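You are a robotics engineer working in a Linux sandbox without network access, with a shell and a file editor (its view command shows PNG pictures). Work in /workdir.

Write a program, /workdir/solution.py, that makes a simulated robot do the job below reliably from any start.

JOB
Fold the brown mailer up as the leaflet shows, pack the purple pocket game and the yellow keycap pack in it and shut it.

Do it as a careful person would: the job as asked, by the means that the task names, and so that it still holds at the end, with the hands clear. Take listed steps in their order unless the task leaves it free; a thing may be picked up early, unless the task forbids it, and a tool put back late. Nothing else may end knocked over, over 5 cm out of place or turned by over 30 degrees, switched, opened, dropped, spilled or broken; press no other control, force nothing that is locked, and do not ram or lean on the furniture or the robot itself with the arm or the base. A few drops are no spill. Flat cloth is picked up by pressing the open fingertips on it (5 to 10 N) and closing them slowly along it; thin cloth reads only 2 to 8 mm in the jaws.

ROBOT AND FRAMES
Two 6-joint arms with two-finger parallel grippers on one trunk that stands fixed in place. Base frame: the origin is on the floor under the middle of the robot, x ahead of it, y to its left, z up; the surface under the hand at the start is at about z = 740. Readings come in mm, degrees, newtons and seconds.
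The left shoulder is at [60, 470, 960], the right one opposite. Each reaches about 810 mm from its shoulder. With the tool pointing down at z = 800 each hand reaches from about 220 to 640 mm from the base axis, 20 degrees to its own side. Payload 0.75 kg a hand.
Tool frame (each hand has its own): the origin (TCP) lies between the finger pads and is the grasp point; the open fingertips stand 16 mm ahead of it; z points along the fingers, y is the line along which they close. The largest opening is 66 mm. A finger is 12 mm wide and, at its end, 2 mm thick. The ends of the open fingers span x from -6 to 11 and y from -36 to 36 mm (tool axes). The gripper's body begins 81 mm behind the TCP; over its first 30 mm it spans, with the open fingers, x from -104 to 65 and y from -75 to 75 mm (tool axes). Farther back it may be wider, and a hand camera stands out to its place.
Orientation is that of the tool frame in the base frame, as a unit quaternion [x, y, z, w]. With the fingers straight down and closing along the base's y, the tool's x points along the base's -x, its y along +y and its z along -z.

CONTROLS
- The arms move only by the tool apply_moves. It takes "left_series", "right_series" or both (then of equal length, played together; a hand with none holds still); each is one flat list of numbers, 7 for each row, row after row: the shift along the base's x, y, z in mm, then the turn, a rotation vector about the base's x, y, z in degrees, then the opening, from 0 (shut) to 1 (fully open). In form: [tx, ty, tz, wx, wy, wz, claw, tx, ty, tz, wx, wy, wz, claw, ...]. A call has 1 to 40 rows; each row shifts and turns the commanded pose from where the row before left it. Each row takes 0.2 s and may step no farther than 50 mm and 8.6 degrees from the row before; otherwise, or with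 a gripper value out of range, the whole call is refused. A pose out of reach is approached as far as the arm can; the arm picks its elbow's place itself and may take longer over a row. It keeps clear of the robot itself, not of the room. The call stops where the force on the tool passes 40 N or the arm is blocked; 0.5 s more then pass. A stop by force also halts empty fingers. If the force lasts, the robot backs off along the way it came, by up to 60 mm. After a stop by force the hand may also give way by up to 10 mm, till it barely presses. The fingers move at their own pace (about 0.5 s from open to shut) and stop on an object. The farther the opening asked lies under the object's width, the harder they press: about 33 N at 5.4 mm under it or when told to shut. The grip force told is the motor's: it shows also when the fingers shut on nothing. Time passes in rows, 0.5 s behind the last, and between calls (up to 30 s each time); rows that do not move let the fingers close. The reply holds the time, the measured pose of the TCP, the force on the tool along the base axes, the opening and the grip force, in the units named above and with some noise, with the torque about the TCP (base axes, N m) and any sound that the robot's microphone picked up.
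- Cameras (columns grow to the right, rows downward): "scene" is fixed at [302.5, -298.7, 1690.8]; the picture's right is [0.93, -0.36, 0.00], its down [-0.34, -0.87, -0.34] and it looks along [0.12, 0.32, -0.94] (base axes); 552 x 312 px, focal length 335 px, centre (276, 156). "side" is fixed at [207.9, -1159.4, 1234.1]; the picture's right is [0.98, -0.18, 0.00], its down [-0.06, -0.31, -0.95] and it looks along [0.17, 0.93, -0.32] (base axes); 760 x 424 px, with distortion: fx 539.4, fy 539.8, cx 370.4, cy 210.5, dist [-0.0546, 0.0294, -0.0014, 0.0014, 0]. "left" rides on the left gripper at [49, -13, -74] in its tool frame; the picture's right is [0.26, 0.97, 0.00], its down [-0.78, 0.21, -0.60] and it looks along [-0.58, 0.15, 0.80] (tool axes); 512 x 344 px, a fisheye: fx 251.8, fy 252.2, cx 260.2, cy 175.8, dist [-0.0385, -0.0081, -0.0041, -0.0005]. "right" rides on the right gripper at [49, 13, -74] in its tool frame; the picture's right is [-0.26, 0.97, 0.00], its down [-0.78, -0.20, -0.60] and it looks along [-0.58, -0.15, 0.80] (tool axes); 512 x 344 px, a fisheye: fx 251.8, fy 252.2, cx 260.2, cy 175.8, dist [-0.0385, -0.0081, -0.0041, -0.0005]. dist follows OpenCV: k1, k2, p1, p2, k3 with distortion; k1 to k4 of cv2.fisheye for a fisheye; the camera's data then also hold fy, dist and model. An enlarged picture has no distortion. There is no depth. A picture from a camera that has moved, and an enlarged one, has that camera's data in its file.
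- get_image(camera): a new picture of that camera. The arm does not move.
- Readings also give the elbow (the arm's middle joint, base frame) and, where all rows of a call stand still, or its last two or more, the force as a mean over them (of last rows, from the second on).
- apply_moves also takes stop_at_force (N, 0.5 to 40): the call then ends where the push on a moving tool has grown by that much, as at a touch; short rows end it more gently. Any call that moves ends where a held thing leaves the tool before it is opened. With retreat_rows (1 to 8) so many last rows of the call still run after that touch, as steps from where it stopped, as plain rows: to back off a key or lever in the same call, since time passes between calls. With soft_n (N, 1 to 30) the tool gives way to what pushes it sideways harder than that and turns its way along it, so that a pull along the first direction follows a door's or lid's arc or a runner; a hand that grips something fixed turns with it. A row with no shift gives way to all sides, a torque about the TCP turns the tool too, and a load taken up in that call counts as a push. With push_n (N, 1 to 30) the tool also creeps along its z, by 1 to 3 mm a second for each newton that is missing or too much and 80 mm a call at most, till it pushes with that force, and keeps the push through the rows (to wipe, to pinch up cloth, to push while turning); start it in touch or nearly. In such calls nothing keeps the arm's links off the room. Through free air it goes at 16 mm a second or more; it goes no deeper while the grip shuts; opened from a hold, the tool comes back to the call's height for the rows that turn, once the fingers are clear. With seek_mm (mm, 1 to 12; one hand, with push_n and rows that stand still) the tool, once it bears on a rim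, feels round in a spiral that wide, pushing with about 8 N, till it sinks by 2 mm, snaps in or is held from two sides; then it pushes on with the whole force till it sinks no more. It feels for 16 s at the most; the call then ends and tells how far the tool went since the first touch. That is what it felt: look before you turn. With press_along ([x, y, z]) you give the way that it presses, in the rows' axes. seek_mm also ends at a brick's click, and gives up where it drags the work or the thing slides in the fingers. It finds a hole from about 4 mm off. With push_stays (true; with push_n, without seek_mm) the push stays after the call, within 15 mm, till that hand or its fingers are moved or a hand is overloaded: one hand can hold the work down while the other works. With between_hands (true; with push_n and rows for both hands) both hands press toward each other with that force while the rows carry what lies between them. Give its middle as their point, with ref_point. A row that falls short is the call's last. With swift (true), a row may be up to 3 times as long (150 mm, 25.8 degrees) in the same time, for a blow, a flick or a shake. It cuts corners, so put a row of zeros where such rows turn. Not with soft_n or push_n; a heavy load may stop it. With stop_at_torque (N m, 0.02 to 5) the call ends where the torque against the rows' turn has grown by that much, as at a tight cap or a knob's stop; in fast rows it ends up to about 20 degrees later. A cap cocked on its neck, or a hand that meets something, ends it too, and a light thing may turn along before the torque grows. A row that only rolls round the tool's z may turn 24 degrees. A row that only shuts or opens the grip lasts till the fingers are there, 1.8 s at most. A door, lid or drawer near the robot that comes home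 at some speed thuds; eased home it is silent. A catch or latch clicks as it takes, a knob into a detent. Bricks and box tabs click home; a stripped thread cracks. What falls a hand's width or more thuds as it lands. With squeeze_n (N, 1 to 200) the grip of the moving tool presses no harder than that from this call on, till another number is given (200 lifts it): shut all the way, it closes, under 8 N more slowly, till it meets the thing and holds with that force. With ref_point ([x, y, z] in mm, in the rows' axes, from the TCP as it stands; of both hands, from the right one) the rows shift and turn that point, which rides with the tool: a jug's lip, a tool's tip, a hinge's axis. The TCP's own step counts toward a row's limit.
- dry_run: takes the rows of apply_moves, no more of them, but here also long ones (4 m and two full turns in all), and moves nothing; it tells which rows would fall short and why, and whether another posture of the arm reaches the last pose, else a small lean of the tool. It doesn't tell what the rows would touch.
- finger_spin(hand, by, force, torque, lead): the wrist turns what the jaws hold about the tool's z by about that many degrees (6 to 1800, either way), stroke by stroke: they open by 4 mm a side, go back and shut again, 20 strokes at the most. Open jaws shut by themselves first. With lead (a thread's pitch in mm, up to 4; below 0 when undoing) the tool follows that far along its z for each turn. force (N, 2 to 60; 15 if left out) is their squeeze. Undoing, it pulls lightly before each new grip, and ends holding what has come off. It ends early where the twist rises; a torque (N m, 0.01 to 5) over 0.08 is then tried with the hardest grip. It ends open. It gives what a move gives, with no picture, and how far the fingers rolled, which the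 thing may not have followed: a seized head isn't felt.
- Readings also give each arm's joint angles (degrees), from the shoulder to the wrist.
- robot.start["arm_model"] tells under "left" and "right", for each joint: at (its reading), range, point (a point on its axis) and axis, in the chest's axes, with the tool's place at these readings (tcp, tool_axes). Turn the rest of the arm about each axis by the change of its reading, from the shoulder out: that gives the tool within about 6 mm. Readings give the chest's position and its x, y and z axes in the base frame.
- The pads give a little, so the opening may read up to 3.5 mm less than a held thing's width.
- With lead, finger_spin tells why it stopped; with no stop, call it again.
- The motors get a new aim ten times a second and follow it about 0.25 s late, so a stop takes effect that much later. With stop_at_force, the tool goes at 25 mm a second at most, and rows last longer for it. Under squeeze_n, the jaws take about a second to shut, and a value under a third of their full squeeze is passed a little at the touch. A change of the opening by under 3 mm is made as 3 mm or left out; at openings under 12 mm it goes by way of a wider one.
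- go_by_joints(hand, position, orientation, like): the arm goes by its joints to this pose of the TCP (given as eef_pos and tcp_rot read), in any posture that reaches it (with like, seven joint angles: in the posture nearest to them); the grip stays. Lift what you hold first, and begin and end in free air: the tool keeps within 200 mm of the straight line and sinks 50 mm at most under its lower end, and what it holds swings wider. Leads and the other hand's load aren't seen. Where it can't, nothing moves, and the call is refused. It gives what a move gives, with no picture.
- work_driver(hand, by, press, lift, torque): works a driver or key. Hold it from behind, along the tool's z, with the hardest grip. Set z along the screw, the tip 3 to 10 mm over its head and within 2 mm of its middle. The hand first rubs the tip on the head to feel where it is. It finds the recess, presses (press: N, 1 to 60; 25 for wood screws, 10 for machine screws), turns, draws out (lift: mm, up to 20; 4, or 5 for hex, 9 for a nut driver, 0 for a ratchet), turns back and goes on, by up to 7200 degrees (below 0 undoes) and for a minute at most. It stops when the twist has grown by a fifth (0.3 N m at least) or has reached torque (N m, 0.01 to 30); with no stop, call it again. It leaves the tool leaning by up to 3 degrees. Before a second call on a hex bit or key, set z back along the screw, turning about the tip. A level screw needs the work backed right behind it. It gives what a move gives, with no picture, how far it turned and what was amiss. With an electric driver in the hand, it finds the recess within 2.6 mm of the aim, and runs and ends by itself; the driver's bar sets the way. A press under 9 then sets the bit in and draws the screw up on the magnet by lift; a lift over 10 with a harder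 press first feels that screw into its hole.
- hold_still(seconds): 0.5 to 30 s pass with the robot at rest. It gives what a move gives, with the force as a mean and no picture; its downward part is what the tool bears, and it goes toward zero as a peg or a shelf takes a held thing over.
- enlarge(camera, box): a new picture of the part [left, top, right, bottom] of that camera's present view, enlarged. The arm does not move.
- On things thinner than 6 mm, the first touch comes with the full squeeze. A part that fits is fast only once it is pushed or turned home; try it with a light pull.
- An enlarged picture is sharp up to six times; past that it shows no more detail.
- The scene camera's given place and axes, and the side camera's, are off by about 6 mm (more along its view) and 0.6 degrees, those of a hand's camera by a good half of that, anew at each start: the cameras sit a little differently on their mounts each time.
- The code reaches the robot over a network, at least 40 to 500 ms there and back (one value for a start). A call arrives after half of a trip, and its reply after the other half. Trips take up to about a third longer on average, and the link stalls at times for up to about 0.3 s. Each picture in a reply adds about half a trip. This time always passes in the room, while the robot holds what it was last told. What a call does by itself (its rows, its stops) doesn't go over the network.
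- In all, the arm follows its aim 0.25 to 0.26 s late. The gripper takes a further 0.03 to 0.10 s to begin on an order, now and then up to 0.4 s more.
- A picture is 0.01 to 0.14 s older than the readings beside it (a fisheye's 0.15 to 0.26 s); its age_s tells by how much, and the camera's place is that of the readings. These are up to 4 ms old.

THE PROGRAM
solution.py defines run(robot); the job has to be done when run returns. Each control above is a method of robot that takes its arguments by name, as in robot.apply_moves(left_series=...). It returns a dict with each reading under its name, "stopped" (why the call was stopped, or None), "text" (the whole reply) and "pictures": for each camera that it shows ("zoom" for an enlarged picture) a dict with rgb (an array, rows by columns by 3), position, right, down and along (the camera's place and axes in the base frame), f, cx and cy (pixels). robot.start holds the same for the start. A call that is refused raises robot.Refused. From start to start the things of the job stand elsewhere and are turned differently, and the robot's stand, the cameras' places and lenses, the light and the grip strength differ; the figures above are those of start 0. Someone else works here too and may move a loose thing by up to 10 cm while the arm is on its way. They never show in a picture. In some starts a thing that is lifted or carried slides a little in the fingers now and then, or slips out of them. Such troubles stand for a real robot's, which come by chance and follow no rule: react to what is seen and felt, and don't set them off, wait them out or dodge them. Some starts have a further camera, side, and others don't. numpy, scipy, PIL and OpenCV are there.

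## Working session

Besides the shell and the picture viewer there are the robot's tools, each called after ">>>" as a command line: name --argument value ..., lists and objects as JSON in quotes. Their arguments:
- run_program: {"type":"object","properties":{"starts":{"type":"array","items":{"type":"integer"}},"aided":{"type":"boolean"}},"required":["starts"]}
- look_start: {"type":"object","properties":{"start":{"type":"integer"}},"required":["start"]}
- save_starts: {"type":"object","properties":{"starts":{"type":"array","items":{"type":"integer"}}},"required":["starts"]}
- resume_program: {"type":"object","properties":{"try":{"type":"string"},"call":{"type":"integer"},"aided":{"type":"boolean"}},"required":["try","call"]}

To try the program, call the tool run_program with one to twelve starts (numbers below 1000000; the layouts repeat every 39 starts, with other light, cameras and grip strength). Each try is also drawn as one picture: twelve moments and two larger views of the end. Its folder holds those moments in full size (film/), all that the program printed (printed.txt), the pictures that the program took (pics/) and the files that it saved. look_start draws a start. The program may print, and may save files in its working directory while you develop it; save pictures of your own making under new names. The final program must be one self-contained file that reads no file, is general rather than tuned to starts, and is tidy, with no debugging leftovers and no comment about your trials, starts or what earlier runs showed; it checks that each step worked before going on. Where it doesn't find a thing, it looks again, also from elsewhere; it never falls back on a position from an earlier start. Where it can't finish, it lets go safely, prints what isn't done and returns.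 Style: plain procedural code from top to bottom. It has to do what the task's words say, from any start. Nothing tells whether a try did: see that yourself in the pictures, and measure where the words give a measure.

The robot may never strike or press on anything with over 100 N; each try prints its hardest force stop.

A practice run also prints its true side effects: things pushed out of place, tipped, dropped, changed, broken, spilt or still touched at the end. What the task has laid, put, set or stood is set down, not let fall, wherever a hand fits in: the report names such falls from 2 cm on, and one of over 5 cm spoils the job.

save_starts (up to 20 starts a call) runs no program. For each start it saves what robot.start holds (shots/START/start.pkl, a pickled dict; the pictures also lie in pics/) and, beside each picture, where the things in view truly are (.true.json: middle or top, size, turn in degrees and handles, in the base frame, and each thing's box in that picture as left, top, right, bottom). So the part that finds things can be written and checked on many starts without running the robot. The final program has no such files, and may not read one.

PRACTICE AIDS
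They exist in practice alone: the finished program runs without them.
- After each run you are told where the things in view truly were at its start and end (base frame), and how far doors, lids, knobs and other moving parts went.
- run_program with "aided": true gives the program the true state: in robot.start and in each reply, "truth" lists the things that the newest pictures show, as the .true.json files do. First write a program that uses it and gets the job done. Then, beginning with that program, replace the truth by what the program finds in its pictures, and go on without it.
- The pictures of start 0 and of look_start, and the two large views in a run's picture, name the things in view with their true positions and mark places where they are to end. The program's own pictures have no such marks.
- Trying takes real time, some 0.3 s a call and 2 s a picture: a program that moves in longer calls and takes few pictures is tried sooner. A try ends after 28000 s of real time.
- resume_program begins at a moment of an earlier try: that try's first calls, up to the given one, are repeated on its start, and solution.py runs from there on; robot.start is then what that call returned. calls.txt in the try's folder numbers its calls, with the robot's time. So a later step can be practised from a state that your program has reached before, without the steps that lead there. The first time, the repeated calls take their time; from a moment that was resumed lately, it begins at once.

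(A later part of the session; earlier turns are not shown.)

```bash
cd /workdir/dev; cat p2_vision.py side.py dbg.py geo.py mk.sh mont.py
```

```text
# ---------------------------------------------------------------- finding the mailer in pictures

def prepare(picture, camera):
    """A picture with its camera's frame and the colour channel that tells card from table."""
    rgb = cv2.GaussianBlur(picture["rgb"].astype(np.float32), (0, 0), 0.8)
    return {"picture": picture, "camera": camera, "rgb": rgb, "tint": tint(rgb)}


def silhouette(view, to_camera, folds):
    """Mask of the mailer as the camera would see it, at twice the picture's size."""
    height, width = view["tint"].shape
    mask = np.zeros((2 * height, 2 * width), np.uint8)
    for name, pose in panel_frames(folds).items():
        outline = PANELS[name][3]
        steps = np.linspace(0, 1, 6, endpoint=False)[None, :, None]
        dense = (outline[:, None] + (np.roll(outline, -1, 0) - outline)[:, None] * steps).reshape(-1, 2)
        for z in (0, CARD / 2, CARD):
            local = carry(to_camera @ pose, np.column_stack([dense, np.full(len(dense), z)]))
            corners = np.clip(pixels(view["picture"], local), -5000, 5000) * 2 + 0.5
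            cv2.fillPoly(mask, [np.round(corners * 8).astype(np.int32)], 1, shift=3)
    if all(abs(angle) < 20 for name, angle in folds.items() if "outer" in name):
        for slot in SLOTS:
            hole = np.ones_like(mask)
            for z in (0, CARD):
                local = carry(to_camera, np.column_stack([slot, np.full(4, z)]))
                corners = np.clip(pixels(view["picture"], local), -5000, 5000) * 2 + 0.5
                hole &= cv2.fillPoly(np.zeros_like(mask), [np.round(corners * 8).astype(np.int32)], 1, shift=3)
    return mask


def outline_matches(view, to_camera, folds, reach):
    """Pairs points of the model's silhouette with the card-to-table edges near them."""
    picture = view["picture"]
    height, width = view["tint"].shape
    mask = silhouette(view, to_camera, folds)
    names, points, spots, normals = [], [], [], []
    for name, pose in panel_frames(folds).items():
        rim, tangent = RIMS[name]
        local = carry(to_camera @ pose, rim)
        spot = pixels(picture, local)
        along = pixels(picture, carry(to_camera @ pose, rim + tangent)) - spot
        normal = along[:, ::-1] * [1, -1] / (np.linalg.norm(along, axis=1, keepdims=True) + 1e-9)
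        covered = [sample(mask, ((spot + normal * d) * 2 + 0.5)[None])[0] > 0 for d in (1.0, 3.0, -1.0, -3.0)]
        outward, inward = ~(covered[0] | covered[1]), ~(covered[2] | covered[3])
        normal[inward] *= -1
        keep = (outward != inward) & (local[:, 2] > 15)
        keep &= (spot > 3).all(1) & (spot < [width - 4, height - 4]).all(1)
        other = (spot.reshape(-1, 2, 2)[:, ::-1].reshape(-1, 2) - spot)
        keep &= (other * normal).sum(1) <= 0
        names += [name] * int(keep.sum())
        points.append(rim[keep]), spots.append(spot[keep]), normals.append(normal[keep])
    names, points, spots, normals = np.array(names), np.vstack(points), np.vstack(spots), np.vstack(normals)
    if not len(points):
        return names, points, spots, normals, 0
    steps = np.arange(-reach - 3, reach + 3.01, 0.5)
    line = sample(view["tint"], spots[:, None] + normals[:, None] * steps[None, :, None])
    inside, outside = line[:, :-12], line[:, 12:]
    middle, span = view.get("levels", (0.0, 0.16))
    clear = np.minimum(inside - middle, middle - outside) > 0.22 * span
    half = (inside + outside) / 2
    before, after = line[:, 6:-6] - half, line[:, 7:-5] - half
    crossing = clear & (before >= 0) & (after < 0)
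    offsets = steps[6:-6] + 0.5 * before / np.where(crossing, before - after, 1)
    best = np.where(crossing, np.abs(offsets), np.inf).argmin(1)
    rows = np.arange(len(best))
    found = crossing[rows, best]
    targets = spots + normals * offsets[rows, best][:, None]
    return names[found], points[found], targets[found], normals[found], len(found)


def learn_levels(view, to_camera, folds):
    """Tint halfway between card and table in this picture, and the step between them."""
    mask = silhouette(view, to_camera, folds)[::2, ::2]
    near = cv2.dilate(mask, np.ones((41, 41), np.uint8)) > 0
    values = view["tint"][near & (view["rgb"].sum(-1) > 150)]
    if len(values) > 200:
        low, high = np.percentile(values, [8, 88])
        view["levels"] = ((low + high) / 2, max(high - low, 0.09))


def fit_outline(views, pose_of, folds_of, guess, spread, reaches):
    """Least squares of the silhouettes in all views; pose_of(x, k) takes the mailer into camera k."""
    guess, spread = np.array(guess, float), np.array(spread, float)
    x = guess.copy()
    for k, view in enumerate(views):
        learn_levels(view, pose_of(x, k), folds_of(x))
    for reach in reaches:
        matches = [outline_matches(view, pose_of(x, k), folds_of(x), reach) for k, view in enumerate(views)]

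        def misses(y):
            frames = panel_frames(folds_of(y))
            parts = [np.zeros(0)]
            for k, (names, points, targets, normals, _) in enumerate(matches):
                local, to_camera = np.zeros_like(points), pose_of(y, k)
                for name in set(names):
                    local[names == name] = carry(to_camera @ frames[name], points[names == name])
                parts.append(((pixels(views[k]["picture"], local) - targets) * normals).sum(1))
            return np.concatenate(parts)

        miss = misses(x)
        slope = np.column_stack([(misses(x + step) - miss) / 0.02 for step in 0.02 * np.eye(len(x))])
        move, scale = np.zeros(len(x)), max(0.8, reach / 4)
        for _ in range(6):
            weight = 1 / (1 + ((miss + slope @ move) / scale) ** 2) ** 2 / (2 * scale) ** 2
            normal = slope.T @ (slope * weight[:, None]) + np.diag(spread ** -2)
            move = -np.linalg.solve(normal, slope.T @ (weight * miss) + (x - guess) / spread ** 2)
        x = x + move
    close = np.abs(misses(x)) < 1.2
    names = np.concatenate([m[0] for m in matches]).astype(str)
    return {"x": x, "error": np.sqrt(np.diag(np.linalg.inv(normal))), "information": normal,
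            "hits": int(close.sum()), "tried": sum(m[4] for m in matches), "names": names[close],
            "rms": float(np.sqrt(np.mean(misses(x)[close] ** 2))) if close.any() else 9.0}


def top_view(view, centre, half, cell, height):
    """The picture laid out on a level plane: rows along x, columns along y."""
    steps = np.arange(-half, half + cell / 2, cell)
    xs, ys = np.meshgrid(centre[0] + steps, centre[1] + steps, indexing="ij")
    local = carry(inverse(view["camera"]), np.stack([xs, ys, np.full_like(xs, height)], -1))
    spots = pixels(view["picture"], local)
    spots[local[..., 2] < 0.3 * np.linalg.norm(local, axis=-1)] = -9
    return sample(view["rgb"], spots)


def search_blank(view, centre, slack, yaws):
    """Best (x, y, yaw) of the flat blank by its colour, and how much of it was seen (0 to 1)."""
    cell, size = 4.0, 70
    top = top_view(view, centre, slack + size * cell, cell, TABLE + CARD)
    shade = tint(top)
    bright = top.sum(-1) > 120
    middle = np.mean(np.percentile(shade[bright], [15, 92])) if bright.sum() > 100 else 0.0
    votes = (np.clip((shade - middle) / 0.04, -1, 1) * bright).astype(np.float32)
    best = (-np.inf, None)
    for yaw in yaws:
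        shape = np.zeros((2 * size + 1,) * 2, np.uint8)
        for panel in PANELS.values():
            corners = (panel[3] @ rz(yaw)[:2, :2].T / cell + size)[:, ::-1]
            cv2.fillPoly(shape, [np.round(corners * 8).astype(np.int32)], 1, shift=3)
        stencil = 2.0 * shape - cv2.dilate(shape, np.ones((11, 11), np.uint8))
        scores = cv2.matchTemplate(votes, stencil.astype(np.float32), cv2.TM_CCORR) / np.abs(stencil).sum()
        row, column = np.unravel_index(scores.argmax(), scores.shape)
        if scores[row, column] > best[0]:
            place = (centre[0] - slack + row * cell, centre[1] - slack + column * cell, yaw)
            best = (float(scores[row, column]), np.array(place, float))
    return best[1], best[0]
def side_folds(hand, outer, roll):
    return {hand + " outer": outer, hand + " top": roll / 2, hand + " inner": roll / 2}


def side_pose(hand, upper, opening, tilt):
    """The upper, later inner, fingertip stands at (v, z) of the hand's own side."""
    s = SIDE[hand]
    rotation = lean(hand, tilt, np.interp(tilt, (0, 15, 30), (-25, -16, -8)))
    return finger_at((3, s * upper[0], upper[1]), rotation, opening, rx(-s * tilt) @ (0, s, 0)), opening


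def roll_pose(hand, roll, along, height):
    """One fingertip backs the outer wall at that height, the other bears on the inner wall."""
    s = SIDE[hand]
    upper = carry(panel_frames(side_folds(hand, 90, roll))[hand + " inner"], (0, s * (147.1 + along), 0))[1:] * (s, 1)
    span = upper - (84.7, height)
    return side_pose(hand, upper, np.linalg.norm(span), np.degrees(np.arctan2(span[1], -span[0])))


def raise_keys():
    return [(198, 5, 0, 48), (195, 14, 0, 50), (189, 22, 0, 53), (165, 20, 0, 53), (135, 16, 0, 52),
            (118, 20, 0, 54), (106, 36, 0, 60), (95, 45, 0, 65), (83, 48, 0, 68)]


def floor_hold(hand):
    return frame((-4, SIDE[hand] * 88, 3.5), lean(hand, -2.5, -3, 180))


import pickle
OUT={}
def tdict(r):
    t=r['truth']; t=t if isinstance(t,list) else t['things']
    return {x['name'].replace('brown mailer ',''):x for x in t}
SHORT={'front wall':'F','back wall':'B','lid':'L','tuck flap':'T'}
for _h in('left','right'):
    for _n,_s in(('front ear','fe'),('back ear','be'),('outer wall','o'),('wall top','t'),('inner wall','i'),('lid wing','w')): SHORT[_h+' '+_n]=_h[0]+_s
def angs(r):
    if 'truth' not in r: return ''
    T=tdict(r); m=T.get('brown mailer',{})
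    return '[%d] %s %s t%s '%(len(T),np.array(m.get('centre',[0])).astype(int),m.get('yaw',-90)+90,m.get('tilt'))+' '.join('%s:%d'%(s,T[n]['now']) for n,s in SHORT.items() if n in T and abs(T[n]['now'])>0.6)
def trueplace(r):
    T=tdict(r); m=T['brown mailer']
    return np.array([*m['centre'][:2],m['yaw']+90.])
def rep(st,tag):
    Mi=inverse(on_table(st['place']))
    print(tag.ljust(8),*[h[0].upper()+str(carry(Mi,hand_pose(st,h)[:3,3]).round().astype(int))+'f'+str(np.round(st['reply'][h+'_force']).astype(int)) for h in HANDS],angs(st['reply']),'STOP '+st['reply']['stopped'][:60] if st['reply']['stopped'] else '')
def snap(st,tag,cam='scene',at=(0,0,30),half=220):
    if cam not in st['start']['pictures']: cam='scene'
    if cam in HANDS:
        OUT[tag]=st['robot'].get_image(camera=cam)['pictures'][cam]; return
    c=st['start']['pictures'][cam]; loc=carry(inverse(camera_frame(c))@on_table(st['place']),at); u=pixels(c,loc); H,W=c['rgb'].shape[:2]
    w=half*c['f']/np.linalg.norm(loc); h=w*H/W; u=np.clip(u,[w,h],[W-w,H-h])
    OUT[tag]=st['robot'].enlarge(camera=cam,box=[int(u[0]-w),int(u[1]-h),int(u[0]+w),int(u[1]+h)])['pictures']['zoom']
def dump(): pickle.dump(OUT,open('out.pkl','wb'))
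def setup20(robot):
    st=new_state(robot); st['place']=np.array([316,-14.1,1.7])
    st['offset']={'left':np.array([-.2,.8,-1.1,-.2,2,-2.3]),'right':np.array([-1.3,.3,-.4,3.3,1.2,.3])}
    return st
def P(st,u,v,z,R=np.eye(3)): return on_table(st['place'])@frame((u,v,z),R@DOWN)
def wait(st,s): st['reply']=st['robot'].hold_still(seconds=s)
np.set_printoptions(suppress=True,linewidth=200)
def rp(st,tag,h,short=False):
    Mi=inverse(on_table(st['place'])); H=Mi@hand_pose(st,h); w=st['reply'][h+'_width']
    print(tag.ljust(6),h[0],carry(H,(0,w/2,0)).round().astype(int),carry(H,(0,-w/2,0)).round().astype(int),'w',w,st['reply'][h+'_grasp_force'],'f',np.round(st['reply'][h+'_force']).astype(int),'' if short else angs(st['reply']),st['reply']['stopped'] or '')
import glob,os
class Count:
    def __init__(s,robot,n=0): s.r=robot; s.n=n; s.start=robot.start; s.Refused=robot.Refused
    def __getattr__(s,name):
        f=getattr(s.r,name)
        def g(**k):
            s.n+=1; return f(**k)
        return g
def ck(st,name):
    d={k:v for k,v in st.items() if k!='robot'}; d['ncalls']=st['robot'].n
    pickle.dump(d,open('ck_%s.pkl'%name,'wb')); print('CK',name,st['robot'].n,'t',st['reply'].get('clock'))
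def load(robot,runno,name):
    st=pickle.load(open(glob.glob('/workdir/runs/%s_*'%runno)[0]+'/ck_%s.pkl'%name,'rb')); st['robot']=Count(robot,st['ncalls']); return st
def now(st,name):
  try: return now_(st,name)
  except KeyError: return '?'
def now_(st,name): return tdict(st['reply'])[name.replace('wing','lid wing').replace('inner','inner wall')+(' wall' if name in('front','back') else '')]['now']
def tips(st,h,outward):
    H=inverse(on_table(st['place']))@hand_pose(st,h); w=st['reply'][h+'_width']; sg=np.sign(H[:3,1]@outward)
    return ' '.join('(%.1f %.1f)'%(q@outward,q[2]) for q in (carry(H,(0,-sg*w/2,0)),carry(H,(0,sg*w/2,0))))
def lift(st,h,by=(0,0,90)):
    pose,op,_=st['last'][h]
    follow(st,{h:[row(pose,op)]+[row(shifted(pose,np.array(by)*k),op) for k in (.1,.3,.6,1)]},HANDS)
def sound(st):
    t=st['reply']['text']; return ' '.join(l for l in t.split('\n') if 'sound' in l.lower() or 'click' in l.lower())
import pickle,sys,glob,itertools
from scipy.spatial import ConvexHull,cKDTree
for _f in sorted(glob.glob('/workdir/dev/p[0-9]_*.py')): exec(open(_f).read())
np.set_printoptions(suppress=True,linewidth=200,precision=1)
def box(x,y,d): return np.array([(a,b,-c) for a in x for b in y for c in d],float)
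def pieces(hand,w):
    P={}
    for s in (1,-1):
        v=[]
        for d,xl,xh,yi,yo in ((0,-5,7,0,1.5),(56,-23,24,4.4,26),(76,-30,30,6,28),(95,-30,30,7,28)):
            v+=[(x,s*(w/2+y),-d) for x in(xl,xh) for y in(yi,yo)]
        P['f%+d'%s]=np.array(v,float)
    P['rail']=np.vstack([box((-31,31),(-25,25),(95,114)),box((-18,18),(-74,74),(95,114))])
    c=-13*SIDE[hand]
    P['cam']=box((43,65),(c-10,c+10),(86,106)); P['stalk']=box((25,50),(c-4,c+4),(96,106))
    P['prop']=box((-90,-25),(-15,15),(120,152))
    P['house']=np.vstack([box((-104,-80),(-22,22),(100,150)),box((-130,-100),(-22,22),(115,160))])
    P['base']=box((-32,32),(-32,32),(114,216))
    return P
def cloud(V,step=7):
    h=ConvexHull(V); out=[]
    for s in h.simplices:
        a,b,c=V[s]; n=int(max(np.linalg.norm(a-b),np.linalg.norm(a-c),np.linalg.norm(b-c))/step)+1
        out+=[a+(b-a)*i/n+(c-a)*j/n for i in range(n+1) for j in range(n+1-i)]
    out=np.array(out); _,k=np.unique(np.round(out/(step*.6)),axis=0,return_index=True); return np.vstack([V,out[k]])
_C={}
def hand_cloud(hand,w):
    if hand not in _C:
        P=pieces(hand,0); cl={k:cloud(v,4 if k[0]=='f' else 9) for k,v in P.items()}
        _C[hand]=(np.vstack(list(cl.values())),np.concatenate([[k]*len(v) for k,v in cl.items()]))
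    p,n=_C[hand]; p=p.copy(); p[n=='f+1',1]+=w/2; p[n=='f-1',1]-=w/2; return p,n
def panel_dist(pts,name,pose):
    L=carry(inverse(pose),pts); O=PANELS[name][3]; a=O[None]; e=(np.roll(O,-1,0)-O)[None]; d=L[:,None,:2]-a
    t=np.clip((d*e).sum(-1)/(e*e).sum(-1),0,1); dist=np.linalg.norm(d-t[...,None]*e,axis=-1).min(1)
    cr=((d[...,1]<0)!=(d[...,1]-e[...,1]<0))&(d[...,0]<e[...,0]*d[...,1]/np.where(e[...,1]==0,1e-9,e[...,1]))
    dist[cr.sum(1)%2==1]=0
    return np.hypot(dist,np.maximum(np.abs(L[:,2]-1.5)-1.5,0))
class _R: start=pickle.load(open('/workdir/shots/20/start.pkl','rb'))
ST=new_state(_R)
def joints(hand,pose,q=None):
    ch=ST['chain'][hand]; q=read_joints(ST,hand) if q is None else q
    for _ in range(3): q=solve_joints(ch,pose,q)
    T,_,pts=forward(ch,q); return q,np.linalg.norm(T[:3,3]-pose[:3,3])+np.linalg.norm(turn_vector(T[:3,:3]@pose[:3,:3].T)),pts
def arm_cloud(hand,pose,w,q=None):
    q,err,pts=joints(hand,pose,q); p,n=hand_cloud(hand,w)
    return q,err,carry(pose,p),n,np.linspace(pts[2],pts[4],16)
def check(M,folds,poses,skip=(),tipskip=14):
    """poses: hand->(pose in base, opening). returns dict of clearances"""
    out={}; A={}
    for h,(pose,w) in poses.items():
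        q,err,p,n,fore=A[h]=arm_cloud(h,pose,w); loc=hand_cloud(h,w)[0]; far=loc[:,2]<-tipskip
        out[h[0]+' ik']=round(err,1); out[h[0]+' q']=q.round().astype(int).tolist()
        out[h[0]+' table']=round(p[far,2].min()-TABLE)
        out[h[0]+' beam']=round(np.hypot(np.maximum(p[:,0]-178,0),np.maximum(p[:,2]-833,0)).min())
        near=[]
        for name,f in panel_frames(folds).items():
            if name in skip or abs(f[2,2]-1)<1e-6 and abs(f[2,3])<1e-6: continue
            d=panel_dist(p[far],name,M@f); k=d.argmin(); near.append((round(d[k]),name,str(n[far][k])))
        out[h[0]+' near']=sorted(near)[:3]
    if len(A)==2:
        a,b=A['left'],A['right']; t=cKDTree(b[2])
        out['hands']=round(min(t.query(a[2])[0].min(),t.query(a[4])[0].min()-35,cKDTree(a[2]).query(b[4])[0].min()-35,cKDTree(a[4]).query(b[4])[0].min()-70))
    return out
def draw(M,folds,poses,views=((0,0),(90,0),(0,90)),scale=.9,size=(400,330),title=''):
    ims=[]
    for az,el in views:
        R=np.array([[0,-1,0],[0,0,-1],[1,0,0.]])@ry(-el)@rz(-az); c=M[:3,3]+[0,0,100]
        im=np.full((size[1],size[0],3),255,np.uint8); items=[]
        for name,f in panel_frames(folds).items():
            O=PANELS[name][3]; V=carry(M@f,np.vstack([np.c_[O,0*O[:,0]],np.c_[O,0*O[:,0]+3]])); sh=.6+.4*abs((M@f)[:3,2]@[.3,.5,.8]); items.append((V,(110*sh,170*sh,220*sh)))
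        items.append((np.array([(x,y,z) for x in(100,178) for y in(-300,300) for z in(760,833)],float),(215,215,215)))
        for h,(pose,w) in poses.items():
            for k,V in pieces(h,w).items(): items.append((carry(pose,V),(200,120,90) if h=='left' else (90,160,90)))
            pts=joints(h,pose)[2]; items.append((np.vstack([p+box((-25,25),(-25,25),(-25,25)) for p in(pts[2],pts[4])]),(170,170,170)))
        for V,col in sorted(items,key=lambda it:-((it[0].mean(0)-c)@R.T)[2]):
            uv=(((V-c)@R.T)[:,:2]*scale+np.array(size)/2).astype(np.int32); H=cv2.convexHull(uv); o=im.copy(); cv2.fillConvexPoly(o,H,col); im=cv2.addWeighted(o,.6,im,.4,0); cv2.polylines(im,[H],True,(40,40,40),1,cv2.LINE_AA)
        cv2.putText(im,title,(4,14),0,.45,(0,0,255),1); ims.append(im)
    return np.hstack(ims)
#!/bin/bash
cd /workdir; cat dev/p[0-9]_*.py dev/dbg.py "$@" > solution.py; python3 -m py_compile solution.py
import pickle,numpy as np,cv2,sys,glob
d=sorted(glob.glob('/workdir/runs/*'))[-1] if sys.argv[1]=='last' else glob.glob('/workdir/runs/%s_*'%sys.argv[1])[0]
o=pickle.load(open(d+'/out.pkl','rb'))
nc=int(sys.argv[2]); w=int(sys.argv[3]); keys=sys.argv[4:] or [k for k in o if isinstance(o[k],dict) and 'rgb' in o[k]]
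ims=[]
for k in keys:
    im=o[k]['rgb']; h=int(w*0.6); s=min(w/im.shape[1],h/im.shape[0]); im=cv2.resize(im,None,fx=s,fy=s,interpolation=cv2.INTER_AREA)
    c=np.zeros((h,w,3),np.uint8); c[:im.shape[0],:im.shape[1]]=im[:h,:w]
    cv2.putText(c,k,(4,16),0,0.55,(255,0,0),2); ims.append(c)
while len(ims)%nc: ims.append(0*ims[0])
cv2.imwrite('/workdir/dev/m.png',np.vstack([np.hstack(ims[i:i+nc]) for i in range(0,len(ims),nc)])[:,:,::-1])
```

```bash
cd /workdir/dev; for f in e9.py e15.py e16.py e17.py t.py; do echo "#### $f"; cat $f; done; ls ../start0 ../start0/pics; ls ../runs/038_start20 ../runs/038_start20/film | head -60
```

```text
#### e9.py
def run(robot):
    robot=Count(robot); st=setup20(robot); p=lambda *a: P(st,*a)
    try:
        move(st,left=[row(p(0,420,260))],right=[row(p(0,-420,260))]); robot.get_image(camera='scene')
        h='right'; o='left'; s=-1
        H=frame((5,-s*134,2),lean(o,33,0,90))
        move(st,**{o:[at(st,shifted(H,(0,-s*60,120)),60),at(st,shifted(H,(0,0,30)),60)]}); press_down(st,o,H,60,15); rp(st,'hold',o)
        slide(st,o,H,60,(300,-65,0)); follow(st,{o:[at(st,H,60,(0,0,-20))]},HANDS); rp(st,'slid',o); st['place']=trueplace(st['reply'])
        move(st,**{h:[at(st,frame((150,s*150,150),lean(h,0,-15)),66)]})
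        hook(st,h,h+' wing',(171,s*119.5),lean(h,0,-15),29,gap=6)
        ck(st,'a')
        G=lambda b,w,d,op,F=(0,0,0): at(st,wing_grip(h,b,w,d),op,F)
        move(st,20,**{h:[at(st,frame((150,s*130,120),lean(h,10,0,60)),50),at(st,shifted(wing_grip(h,0,43,70),(0,0,30)),50),G(0,43,62,50)]}); print(read_joints(st,h))
        follow(st,{h:[G(0,43,d,op) for d,op in steps((62,50),(48,56),(31,46),(22,16),count=4)]},HANDS); rp(st,'fork',h)
        follow(st,{h:[G(0,43,22,0)]*4},HANDS,squeeze_n=20); rp(st,'pinch',h)
        ck(st,'b')
        for a,b in (((0,43),(30,30)),((30,30),(60,10)),((60,10),(90,0))):
            follow(st,{h:[G(*k,22,0) for k in steps(a,b)]},HANDS); rp(st,'up',h)
        ck(st,'c')
        slide(st,o,H,60,(402,0,0),{h:(wing_grip(h,90,0,22),0)}); follow(st,{o:[at(st,H,60,(0,0,-20))]},HANDS)
        rp(st,'drag',h); rp(st,'drag',o); ck(st,'d'); st['place']=trueplace(st['reply'])
        for a,b in (((90,0),(110,0)),((110,0),(130,0)),((130,0),(148,-3))):
            follow(st,{h:[G(*k,22,0) for k in steps(a,b)]},HANDS); rp(st,'over',h)
        wait(st,4)
        follow(st,{h:[G(*k,22,0) for k in steps((148,-3),(88,-6),count=10)]},HANDS); rp(st,'back',h)
        follow(st,{h:[G(88,0,d,40) for d in (22,22,22,35,50,70,90)]},HANDS,squeeze_n=200); rp(st,'free',h); snap(st,'free','side',(50,0,80)); snap(st,'free2','scene',(50,0,80))
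        ck(st,'e')
    finally: dump()
#### e15.py
def hold_floor(st,h):
    H=floor_hold(h)
    move(st,30,**{h:[at(st,shifted(H,(0,SIDE[h]*30,120)),60),at(st,shifted(H,(0,0,70)),60)]}); press_down(st,h,H,60,15); rp(st,'hold',h)
def side(st,h):
    s=SIDE[h]; R=lean(h,0,-3,180)
    move(st,30,**{h:[at(st,frame((-10,s*185,100),R),66)]}); st['robot'].get_image(camera='scene')
    hook(st,h,h+' inner',(0,s*201.7),R,29,gap=6); ck(st,h+'a')
    S=lambda v,z,op,t: at(st,*side_pose(h,(v,z),op,t))
    move(st,30,**{h:[at(st,frame((-10,s*200,100),R),0),S(215,70,0,46),S(210,12,0,46)]})
    K=raise_keys()
    follow(st,{h:[S(*k) for k in steps((210,12,0,46),(207,7,0,46),*K[:3],count=3)]},HANDS); rp(st,'edge',h)
    follow(st,{h:[S(*k) for k in steps(*K[2:5],count=5)]},HANDS); rp(st,'under',h)
    follow(st,{h:[S(*k) for k in steps(*K[4:],count=4)]},HANDS); rp(st,'up',h); ck(st,h+'b'); snap(st,'up','scene',(0,s*70,50),150)
    follow(st,{h:[S(*k) for k in steps(K[-1],(86,58,12,68),(80,72,26,68),(66,89,45,62),count=3)]},HANDS); rp(st,'open',h)
    Q=lambda *k: at(st,*roll_pose(h,*k))
    follow(st,{h:[Q(*k) for k in steps((40,30,49),(65,32,46),(90,33,42),count=5)]},HANDS); rp(st,'90',h)
    follow(st,{h:[Q(*k) for k in steps((90,33,42),(115,33,38),(135,33,35),count=5)]},HANDS); rp(st,'135',h); ck(st,h+'c'); snap(st,'135','scene',(0,s*70,50),150)
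    follow(st,{h:[Q(*k) for k in steps((135,33,35),(160,32,31),(176,30,28.6),count=4)]},HANDS); rp(st,'176',h); print(sound(st))
    pose=roll_pose(h,180,30,28.6)[0]
    follow(st,{h:[at(st,pose,6)]*4},HANDS,squeeze_n=15); rp(st,'pinch',h); print(sound(st)); wait(st,4)
    follow(st,{h:[at(st,pose,50)]*4+[at(st,shifted(pose,(0,0,z)),50) for z in (15,40,70,100)]},HANDS,squeeze_n=200); rp(st,'free',h)
    move(st,30,**{h:[at(st,shifted(pose,(-20,s*120,110)),50)]}); snap(st,'free','scene',(0,s*50,30),130); rp(st,'end',h); ck(st,h+'d')
def square(st,h,wall):
    s=SIDE[h]; sg={'front':-1,'back':1}[wall]
    def W(a,clear=0): return against({wall:a},wall,(sg*98,s*55),lean(h,50,sg*22),clear)
    pre=W(80,12)
    move(st,30,**{h:[at(st,shifted(pre,(0,s*110,50))),at(st,shifted(pre,(0,s*40,10))),at(st,pre)]}); st['robot'].get_image(camera='scene')
    follow(st,{h:[at(st,W(*k)) for k in steps((80,12),(80,0),(95,0),count=4)]},HANDS); rp(st,'push',h)
    follow(st,{h:[at(st,W(*k)) for k in steps((95,0),(80,12),count=4)]+[at(st,shifted(pre,(0,s*d,d*.45))) for d in (20,50,80,110)]},HANDS); rp(st,'free',h)
def run(robot):
    st=load(robot,'034','b'); p=lambda *a: P(st,*a)
    try:
        st['place']=trueplace(st['reply'])
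        square(st,'left','front'); square(st,'left','back'); ck(st,'a')
        lift(st,'right',(0,-10,90)); hold_floor(st,'right')
        side(st,'left')
    finally: dump()
#### e16.py
def ear(st,h,wall,F,top=138):
    s=SIDE[h]; name=h+' '+wall+' ear'; sg={'front':-1,'back':1}[wall]
    def A(a,clear=0,r=None):
        away=np.interp(a,(50,130),{'front':(-15,6),'back':(-12,-24)}[wall])
        r=r or np.interp(a,(60,top),(24,14))
        return against({**F,name:a},name,(sg*(52.5+r),s*119),lean(h,48,away),clear)
    pre=shifted(A(-25,8),(0,s*45,35))
    move(st,30,**{h:[at(st,frame((-40 if wall=='front' else 10,s*190,130),pre[:3,:3]),0),at(st,pre,0),at(st,A(-25,8),0)]})
    st['robot'].get_image(camera='scene')
    follow(st,{h:[at(st,A(*k)) for k in steps((-25,8),(-25,0),count=2)+steps((-25,0),(65,0),(top,0),count=8)]},HANDS); rp(st,'top',h)
    wait(st,4)
    follow(st,{h:[at(st,A(*k,14)) for k in steps((top,0),(65,4),count=8)]+[at(st,shifted(A(65,4,14),(0,s*d,d*.8))) for d in (15,40,70)]},HANDS)
def hold(st,h,force=26):
    s=SIDE[h]; H=frame((0,s*134,2),lean(h,33,0,90))
    move(st,30,**{h:[at(st,shifted(H,(0,s*40,90)),60),at(st,shifted(H,(0,0,25)),60)]}); press_down(st,h,H,60,force); rp(st,'hold',h)
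def run(robot):
    st=load(robot,'028','a'); p=lambda *a: P(st,*a)
    try:
        h='right'; o='left'; s=-1
        H=frame((0,-s*134,2),lean(o,33,0,90))
        follow(st,{o:[at(st,H,60,(0,0,-f)) for f in (23,26)]},HANDS)
        def B(a,clear=0,f=0): return at(st,against({'back':a},'back',(102,s*58),lean(h,np.interp(a,(90,140),(52,30)),np.interp(a,(90,140),(22,6))),clear),0,(0,0,-f))
        pre=B(77,14)
        move(st,30,**{h:[at(st,frame((-40,s*200,130),lean(h,40,0,0))),row(shifted(pre[0],(0,s*110,50))),pre]}); st['robot'].get_image(camera='scene')
        follow(st,{h:[B(*k) for k in steps((77,14),(77,0),count=3)+steps((77,0),(115,0),(138,0),count=6)]},HANDS)
        for a,f in ((146,8),(152,14),(156,19),(159,23)):
            follow(st,{h:[B(a,0,f)]*2},HANDS); rp(st,'f%d'%f,h)
        wait(st,3); rp(st,'wait',h)
        follow(st,{h:[B(*k) for k in steps((159,0,23),(140,0,0),count=3)+steps((140,0),(110,0),(88,10),count=5)]+[row(shifted(B(88,10)[0],(0,s*d,d*.4))) for d in (20,50,80,110)]},HANDS); rp(st,'free',h); ck(st,'a')
        st['place']=trueplace(st['reply'])
        Rf=lean(h,25,-15,-90); v=-s*50
        def E(psi,d,op,out=0,dz=0): return at(st,finger_at(carry(about_crease('front',psi),(-109.5,v,0))+Rf[:,2]*d+[-out,0,dz],Rf,op,(1,0,0)),op)
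        def T(r,psi,op,dz=0,f=0): return at(st,finger_at(carry(about_crease('front',psi),(-52.5-r,v,0))+[0,0,dz],Rf,op,(1,0,0)),op,(0,0,-f))
        move(st,30,**{h:[at(st,frame((-60,s*200,130),lean(h,40,0,0)),50),E(12,7,50,8,90),E(12,7,50,8,30),E(12,8,50,8)]}); st['robot'].get_image(camera='scene')
        follow(st,{h:[E(*k) for k in steps((12,8,50,8),(12,8,50,0),count=2)+steps((12,8,50,0),(45,7,50,0),count=8)]},HANDS)
        follow(st,{h:[E(*k) for k in steps((45,7,50),(72,13,50),count=7)]+[T(*k) for k in steps((44,75,50),(46,120,30),(50,140,24),count=7)]},HANDS); rp(st,'140',h)
        for a,f in ((146,8),(152,14),(156,19),(159,23)):
            follow(st,{h:[T(50,a,24,0,f)]*2},HANDS); rp(st,'f%d'%f,h)
        wait(st,3); rp(st,'wait',h)
        follow(st,{h:[T(*k) for k in steps((50,159,24,0,23),(48,141,28,0,0),count=3)+steps((48,141,28),(46,110,40),(50,80,50),count=5)]+[T(50,80,50,dz) for dz in (15,35,60)]},HANDS); rp(st,'free',h)
        ck(st,'b')
        st['place']=trueplace(st['reply']); F={'front':88,'back':88}
        for wall in ('front','back'): ear(st,'right',wall,F)
        hold(st,'right',18); lift(st,'left',(0,40,90))
        for wall in ('front','back'): ear(st,'left',wall,F)
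        move(st,left=[at(st,frame((-40,260,150),lean('left',20)))])
        snap(st,'free','scene',(0,0,30),170); wait(st,.5); rep(st,'end')
        ck(st,'c')
    finally: dump()
#### e17.py
def run(robot):
    st=load(robot,'035','leftc'); h='left'; s=1
    try:
        st['place']=trueplace(st['reply'])
        Q=lambda *k: at(st,*roll_pose(h,*k))
        follow(st,{h:[Q(*k) for k in steps((135,33,35),(160,30,34),(172,26,34),count=4)]},HANDS); rp(st,'172',h); rp(st,'',"right",True)
        pose=roll_pose(h,180,24,34.6)[0]
        follow(st,{h:[at(st,pose,4)]*4},HANDS,squeeze_n=12); rp(st,'pinch',h); ck(st,'a')
        for f in (6,12,18,24):
            follow(st,{h:[at(st,pose,4,(0,0,-f))]*2},HANDS); rp(st,'f%d'%f,h); print(sound(st))
        wait(st,3); rp(st,'wait',h); print(st['reply']['text'][:300]); snap(st,'pinch','scene',(0,s*70,30),100)
        follow(st,{h:[at(st,pose,4,(0,0,-8))]*2+[at(st,pose,22,(0,0,0))]*4},HANDS,squeeze_n=200); rp(st,'open',h); ck(st,'b')
    finally: dump()
#### t.py
exec(open('/workdir/dev/geo.py').read()); exec(open('/workdir/dev/side.py').read())
import time
def joints(hand,pose,q=None):
    ch=ST['chain'][hand]; q=posture(ch,pose); T,_,pts=forward(ch,q); return q,np.linalg.norm(T[:3,3]-pose[:3,3])+np.linalg.norm(turn_vector(T[:3,:3]@pose[:3,:3].T)),pts
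h='left';o='right';s=1
M=on_table((385,0,0)); F={'front':74,'back':76}
for k in ('left','right'): F[k+' front ear']=F[k+' back ear']=76
H=M@floor_hold(o); skip=[h+x for x in(' outer',' top',' inner')]
L=[]
for a in (0,29): L.append(('hook',hook_pose(h+' inner',(0,141.7),lean(h,0,-3,180),a,62),62,{h+' inner':a}))
for v,z,op,t in raise_keys()[::2]: L.append(('r%d'%v,*side_pose(h,(v,z),op,t),side_folds(h,np.degrees(np.arctan2(z,v-83)),20)))
for k in ((40,30,49),(65,32,46),(90,33,42),(115,33,38),(135,33,35),(160,32,31),(180,30,28.6)): L.append(('k%d'%k[0],*roll_pose(h,*k),{**side_folds(h,90,k[0]),h+' front ear':90,h+' back ear':90}))
for tag,pose,op,f in L:
    c=check(M,{**F,**f},{h:(M@pose,op),o:(H,60)},skip=skip+[h+' front ear',h+' back ear'][:2*(tag[0]=='k')])
    print(tag,round(op),'hands',c['hands'],'ik',c['l ik'],c['l q'],'tab',c['l table'],'beam',c['l beam'],c['l near'][:2])
print({k:v for k,v in c.items() if k[0]=='r'})
t=time.time(); posture(ST['chain'][o],H); print(time.time()-t)
../start0:
pics

../start0/pics:
000_left.json
000_left.png
000_right.json
000_right.png
000_scene.json
000_scene.png
000_side.json
000_side.png
../runs/038_start20:
calls.txt
ck_a.pkl
ck_b.pkl
ck_c.pkl
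film
film.png
out.pkl
pics
printed.txt
solution.py

../runs/038_start20/film:
00_110s.png
01_121s.png
02_128s.png
03_146s.png
04_165s.png
05_174s.png
06_184s.png
07_190s.png
08_214s.png
09_234s.png
10_237s.png
11_253s.png
```

View /workdir/runs/038_start20/film.png

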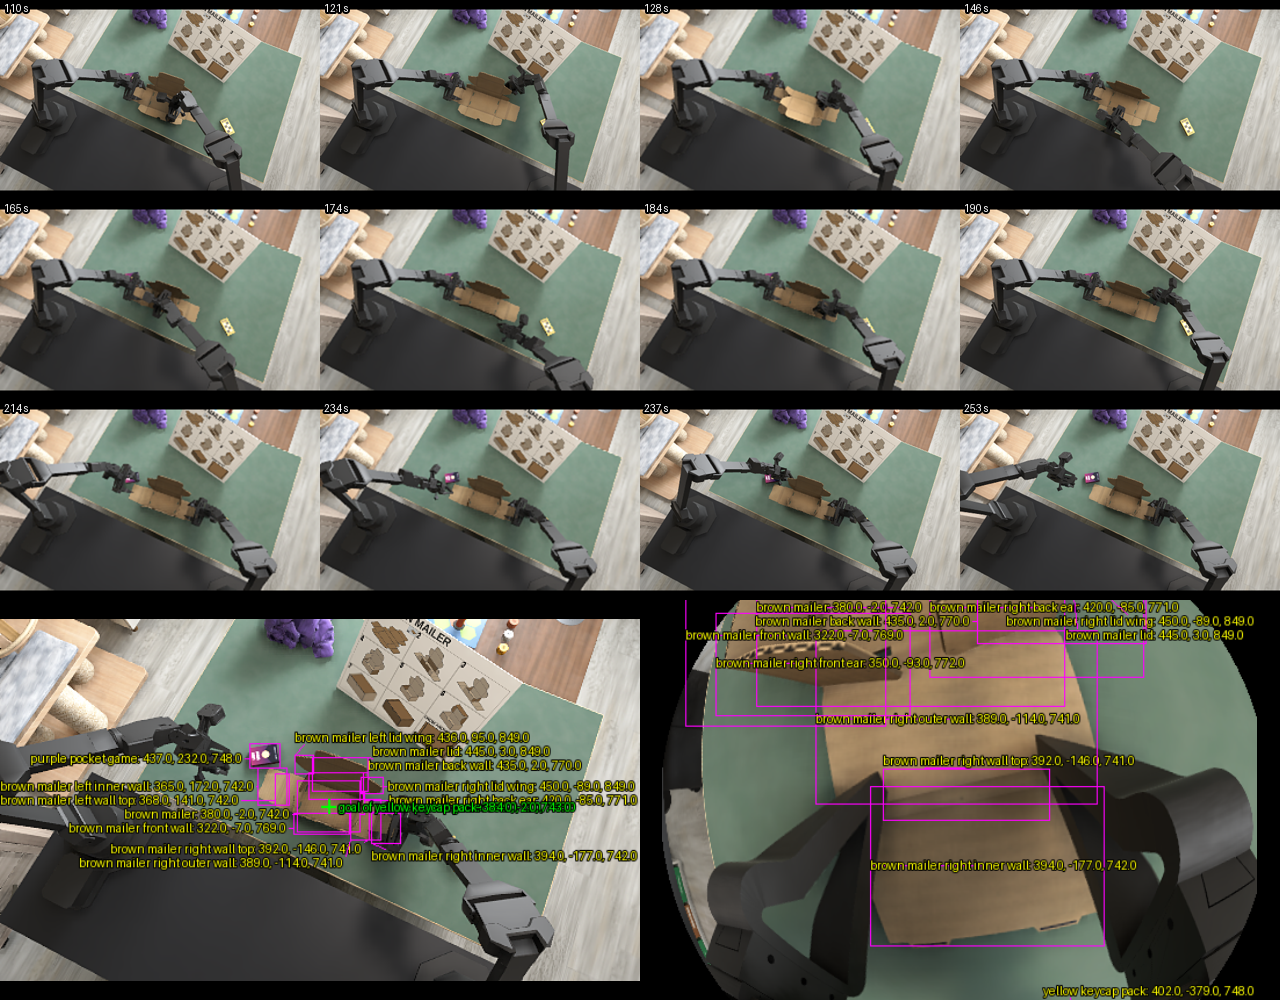

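```bash
cd /workdir; cat runs/038_start20/printed.txt | cut -c1-220; ls runs/036_start20 runs/036_start20/pics; cat runs/036_start20/printed.txt | cut -c1-250; ls shots/20 shots/20/pics
```

```text
f8     r [ 20 -61  35] [ 20 -61  35] w 0.0 17.9 f [4 1 5] [16] [379  -3 742] 5.0 t0 B:140 L:0 lfe:1 lbe:-7 lt:1 lw:1 rbe:-6 rw:6 
f14    r [ 15 -61  31] [ 15 -61  31] w 0.0 18.1 f [5 5 9] [16] [379  -3 741] 5.0 t0 B:145 L:0 lfe:1 lbe:-17 lt:1 lw:1 rbe:-17 rw:6 
f19    r [ 13 -61  28] [ 13 -61  28] w 0.0 18.1 f [ 9  6 16] [16] [379  -3 741] 5.0 t0 B:148 L:0 lfe:1 lbe:-25 lt:1 lw:1 rbe:-25 rw:6 
f23    r [ 12 -61  26] [ 12 -61  26] w 0.0 18.1 f [ 6  5 18] [16] [379  -3 741] 5.0 t0 B:151 L:0 lfe:1 lbe:-35 lt:1 lw:1 rbe:-35 rw:6 
wait   r [ 11 -61  23] [ 11 -61  23] w 0.0 18.2 f [ 5  6 20] [16] [379  -3 741] 5.0 t0 B:154 L:0 lfe:1 lbe:-57 lt:1 lw:1 rbe:-55 ro:0 rw:6 
free   r [  62 -168   88] [  62 -168   88] w 0.0 18.7 f [ 6  2 -3] [16] [379  -3 742] 5.0 t0 B:91 lfe:0 lbe:-26 lt:1 lw:1 rbe:-26 rw:6 
CK a 50 t 139.7
140    r [-21  53  36] [ 2 50 41] w 24.1 1.5 f [-4 -2  0] [16] [379  -3 741] 5.0 t0 F:134 B:91 L:0 lbe:-26 lt:1 lw:1 rw:6 
f8     r [-21  50  31] [ 2 48 36] w 23.8 0.7 f [-4  0  7] [16] [379  -3 741] 5.0 t0 F:139 B:91 L:0 lfe:-6 lbe:-26 lt:1 lw:1 rfe:-5 rw:6 
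f14    r [-20  50  27] [ 3 47 32] w 23.8 0.0 f [-2  4 12] [16] [379  -3 741] 5.0 t0 F:143 B:91 L:0 lfe:-12 lbe:-26 lt:1 lw:1 rfe:-12 rw:6 
f19    r [-21  48  25] [ 2 46 29] w 23.6 0.0 f [-4  2 17] [16] [379  -3 741] 5.0 t0 F:145 B:91 L:0 lfe:-19 lbe:-26 lt:1 lw:1 rfe:-19 
f23    r [-20  47  22] [ 2 45 27] w 23.2 0.1 f [-4  4 21] [16] [379  -3 741] 5.0 t0 F:148 B:91 L:0 lfe:-26 lbe:-26 lt:1 lw:1 rfe:-26 rbe:-26 
wait   r [-21  47  21] [ 2 45 26] w 23.2 0.0 f [-2  2 19] [16] [379  -3 741] 5.0 t0 F:149 B:91 L:0 lfe:-31 lbe:-26 lt:1 lw:1 rfe:-31 rbe:-26 
free   r [-63  49 105] [-15  44 117] w 49.8 0.1 f [ 3  4 -1] [16] [379  -3 742] 5.0 t0 F:88 B:91 L:0 lfe:-13 lbe:-26 lt:1 lw:1 rfe:-13 rw:6 
CK b 60 t 169.5
top    r [-19 -57  17] [-19 -57  17] w 0.0 12.4 f [ 2  0 -1] [16] [379  -2 742] 5.0 t0 F:81 B:91 lfe:-13 lbe:-26 lt:1 rfe:131 rbe:-26 rw:6 
top    r [ 24 -56  16] [ 24 -56  16] w 0.0 12.4 f [ 0 -1  0] [16] [379  -2 742] 5.0 t0 F:81 B:83 lfe:-13 lbe:-26 lt:1 rfe:94 rbe:130 rw:6 
hold   r [  31 -134    3] [ -29 -134    2] w 59.7 0.1 f [ 1  3 16] [16] [379  -2 742] 5.0 t0 lfe:-13 lbe:-26 lt:1 lw:1 rfe:69 rbe:75 rt:1 rw:6 
top    l [-19  56  16] [-19  56  16] w 0.0 18.2 f [ 0  0 -1] [16] [379  -2 742] 5.0 t0 F:82 B:83 lfe:134 lbe:-26 lt:1 lw:1 rfe:69 rbe:75 rt:1 
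top    l [26 57 16] [26 57 16] w 0.0 18.6 f [-2  2  0] [16] [379  -2 742] 5.0 t0 F:82 B:82 lfe:91 lbe:134 lt:1 lw:1 rfe:69 rbe:75 rt:1 
end      L[-38 260 150]f[1 0 1] R[   1 -134    2]f[-2  1 16] [16] [380  -2 742] 5.0 t0 F:78 B:82 L:0 lfe:69 lt:1 lw:1 rfe:69 rbe:75 rt:1 rw:6 
CK c 86 t 253.2
runs/036_start20:
calls.txt
ck_a.pkl
ck_b.pkl
film
film.png
out.pkl
pics
printed.txt
solution.py

runs/036_start20/pics:
167_zoom.json
167_zoom.png
172    l [ 5 84 38] [ 5 70 37] w 14.1 2.4 f [ 2 -4 -3] [16] [382  -8 742] 3.0 t0 F:81 lfe:89 lbe:89 lo:89 lt:64 li:105 lw:-1 rfe:73 rbe:78 rt:1 
       r [  -3 -111    4] [ -3 -52   2] w 59.7 0.1 f [4 5 2]  
pinch  l [ 6 82 39] [ 6 73 39] w 8.6 10.8 f [ 2 -4 -4] [16] [382  -9 743] 3.0 t1 F:81 lfe:89 lbe:89 lo:90 lt:63 li:116 lw:-1 rfe:73 rbe:78 ro:0 rt:1 
CK a 118 t 347.8
f6     l [ 4 83 37] [ 4 75 37] w 8.6 10.4 f [0 0 0] [16] [381  -8 741] 4.0 t0 F:81 lfe:89 lbe:89 lo:90 lt:63 li:116 lw:-1 rfe:73 rbe:78 ro:0 rt:1 

f12    l [ 4 84 37] [ 4 75 37] w 8.6 10.3 f [ 1 -2  2] [16] [381  -8 741] 4.0 t0 F:81 lfe:89 lbe:89 lo:90 lt:63 li:116 lw:-1 rfe:73 rbe:78 ro:0 rt:1 

f18    l [ 3 83 37] [ 3 74 37] w 8.6 10.9 f [ 2 -5 10] [16] [381  -8 741] 4.0 t0 F:81 lfe:89 lbe:89 lo:90 lt:63 li:116 lw:-1 rfe:73 rbe:78 ro:0 rt:1 

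f24    l [ 3 84 35] [ 3 75 35] w 8.6 10.4 f [  6 -11   9] [16] [381  -8 741] 4.0 t0 F:81 lfe:89 lbe:89 lo:90 lt:63 li:115 lw:-1 rfe:73 rbe:78 ro:0 rt:1 

wait   l [ 2 84 34] [ 2 76 34] w 8.6 10.6 f [  6 -10  10] [16] [381  -7 741] 4.0 t0 F:81 lfe:89 lbe:89 lo:90 lt:64 li:115 lw:-1 rfe:73 rbe:78 ro:0 rt:1 
clock: 357.6
left_eef_pos: [367.3, 67.5, 790.6]
left_tcp_rot: [-0.051, 0.975, -0.015, 0.215]
left_force: [6.0, -10.5, 9.8]
left_mean force: [6.08, -10.39, 9.98]
left_wrist_torque: [0.05, -0.07, 0.1]
left_width: 8.6
left_grasp_force: 10.6
left_joint angles: [60.9, 37.1, 0.0, 92.6, -32.8, 42.2, 89.9]

open   l [ 7 86 41] [ 7 64 41] w 22.6 0.5 f [ 4 -7 -1] [16] [381  -8 741] 4.0 t0 F:81 lfe:89 lbe:89 lo:88 lt:53 li:100 lw:-1 rfe:73 rbe:78 ro:0 rt:1 
CK b 125 t 360.6
shots/20:
pics
start.pkl

shots/20/pics:
000_left.json
000_left.png
000_left.true.json
000_right.json
000_right.png
000_right.true.json
000_scene.json
000_scene.png
000_scene.true.json
000_side.json
000_side.png
000_side.true.json
```

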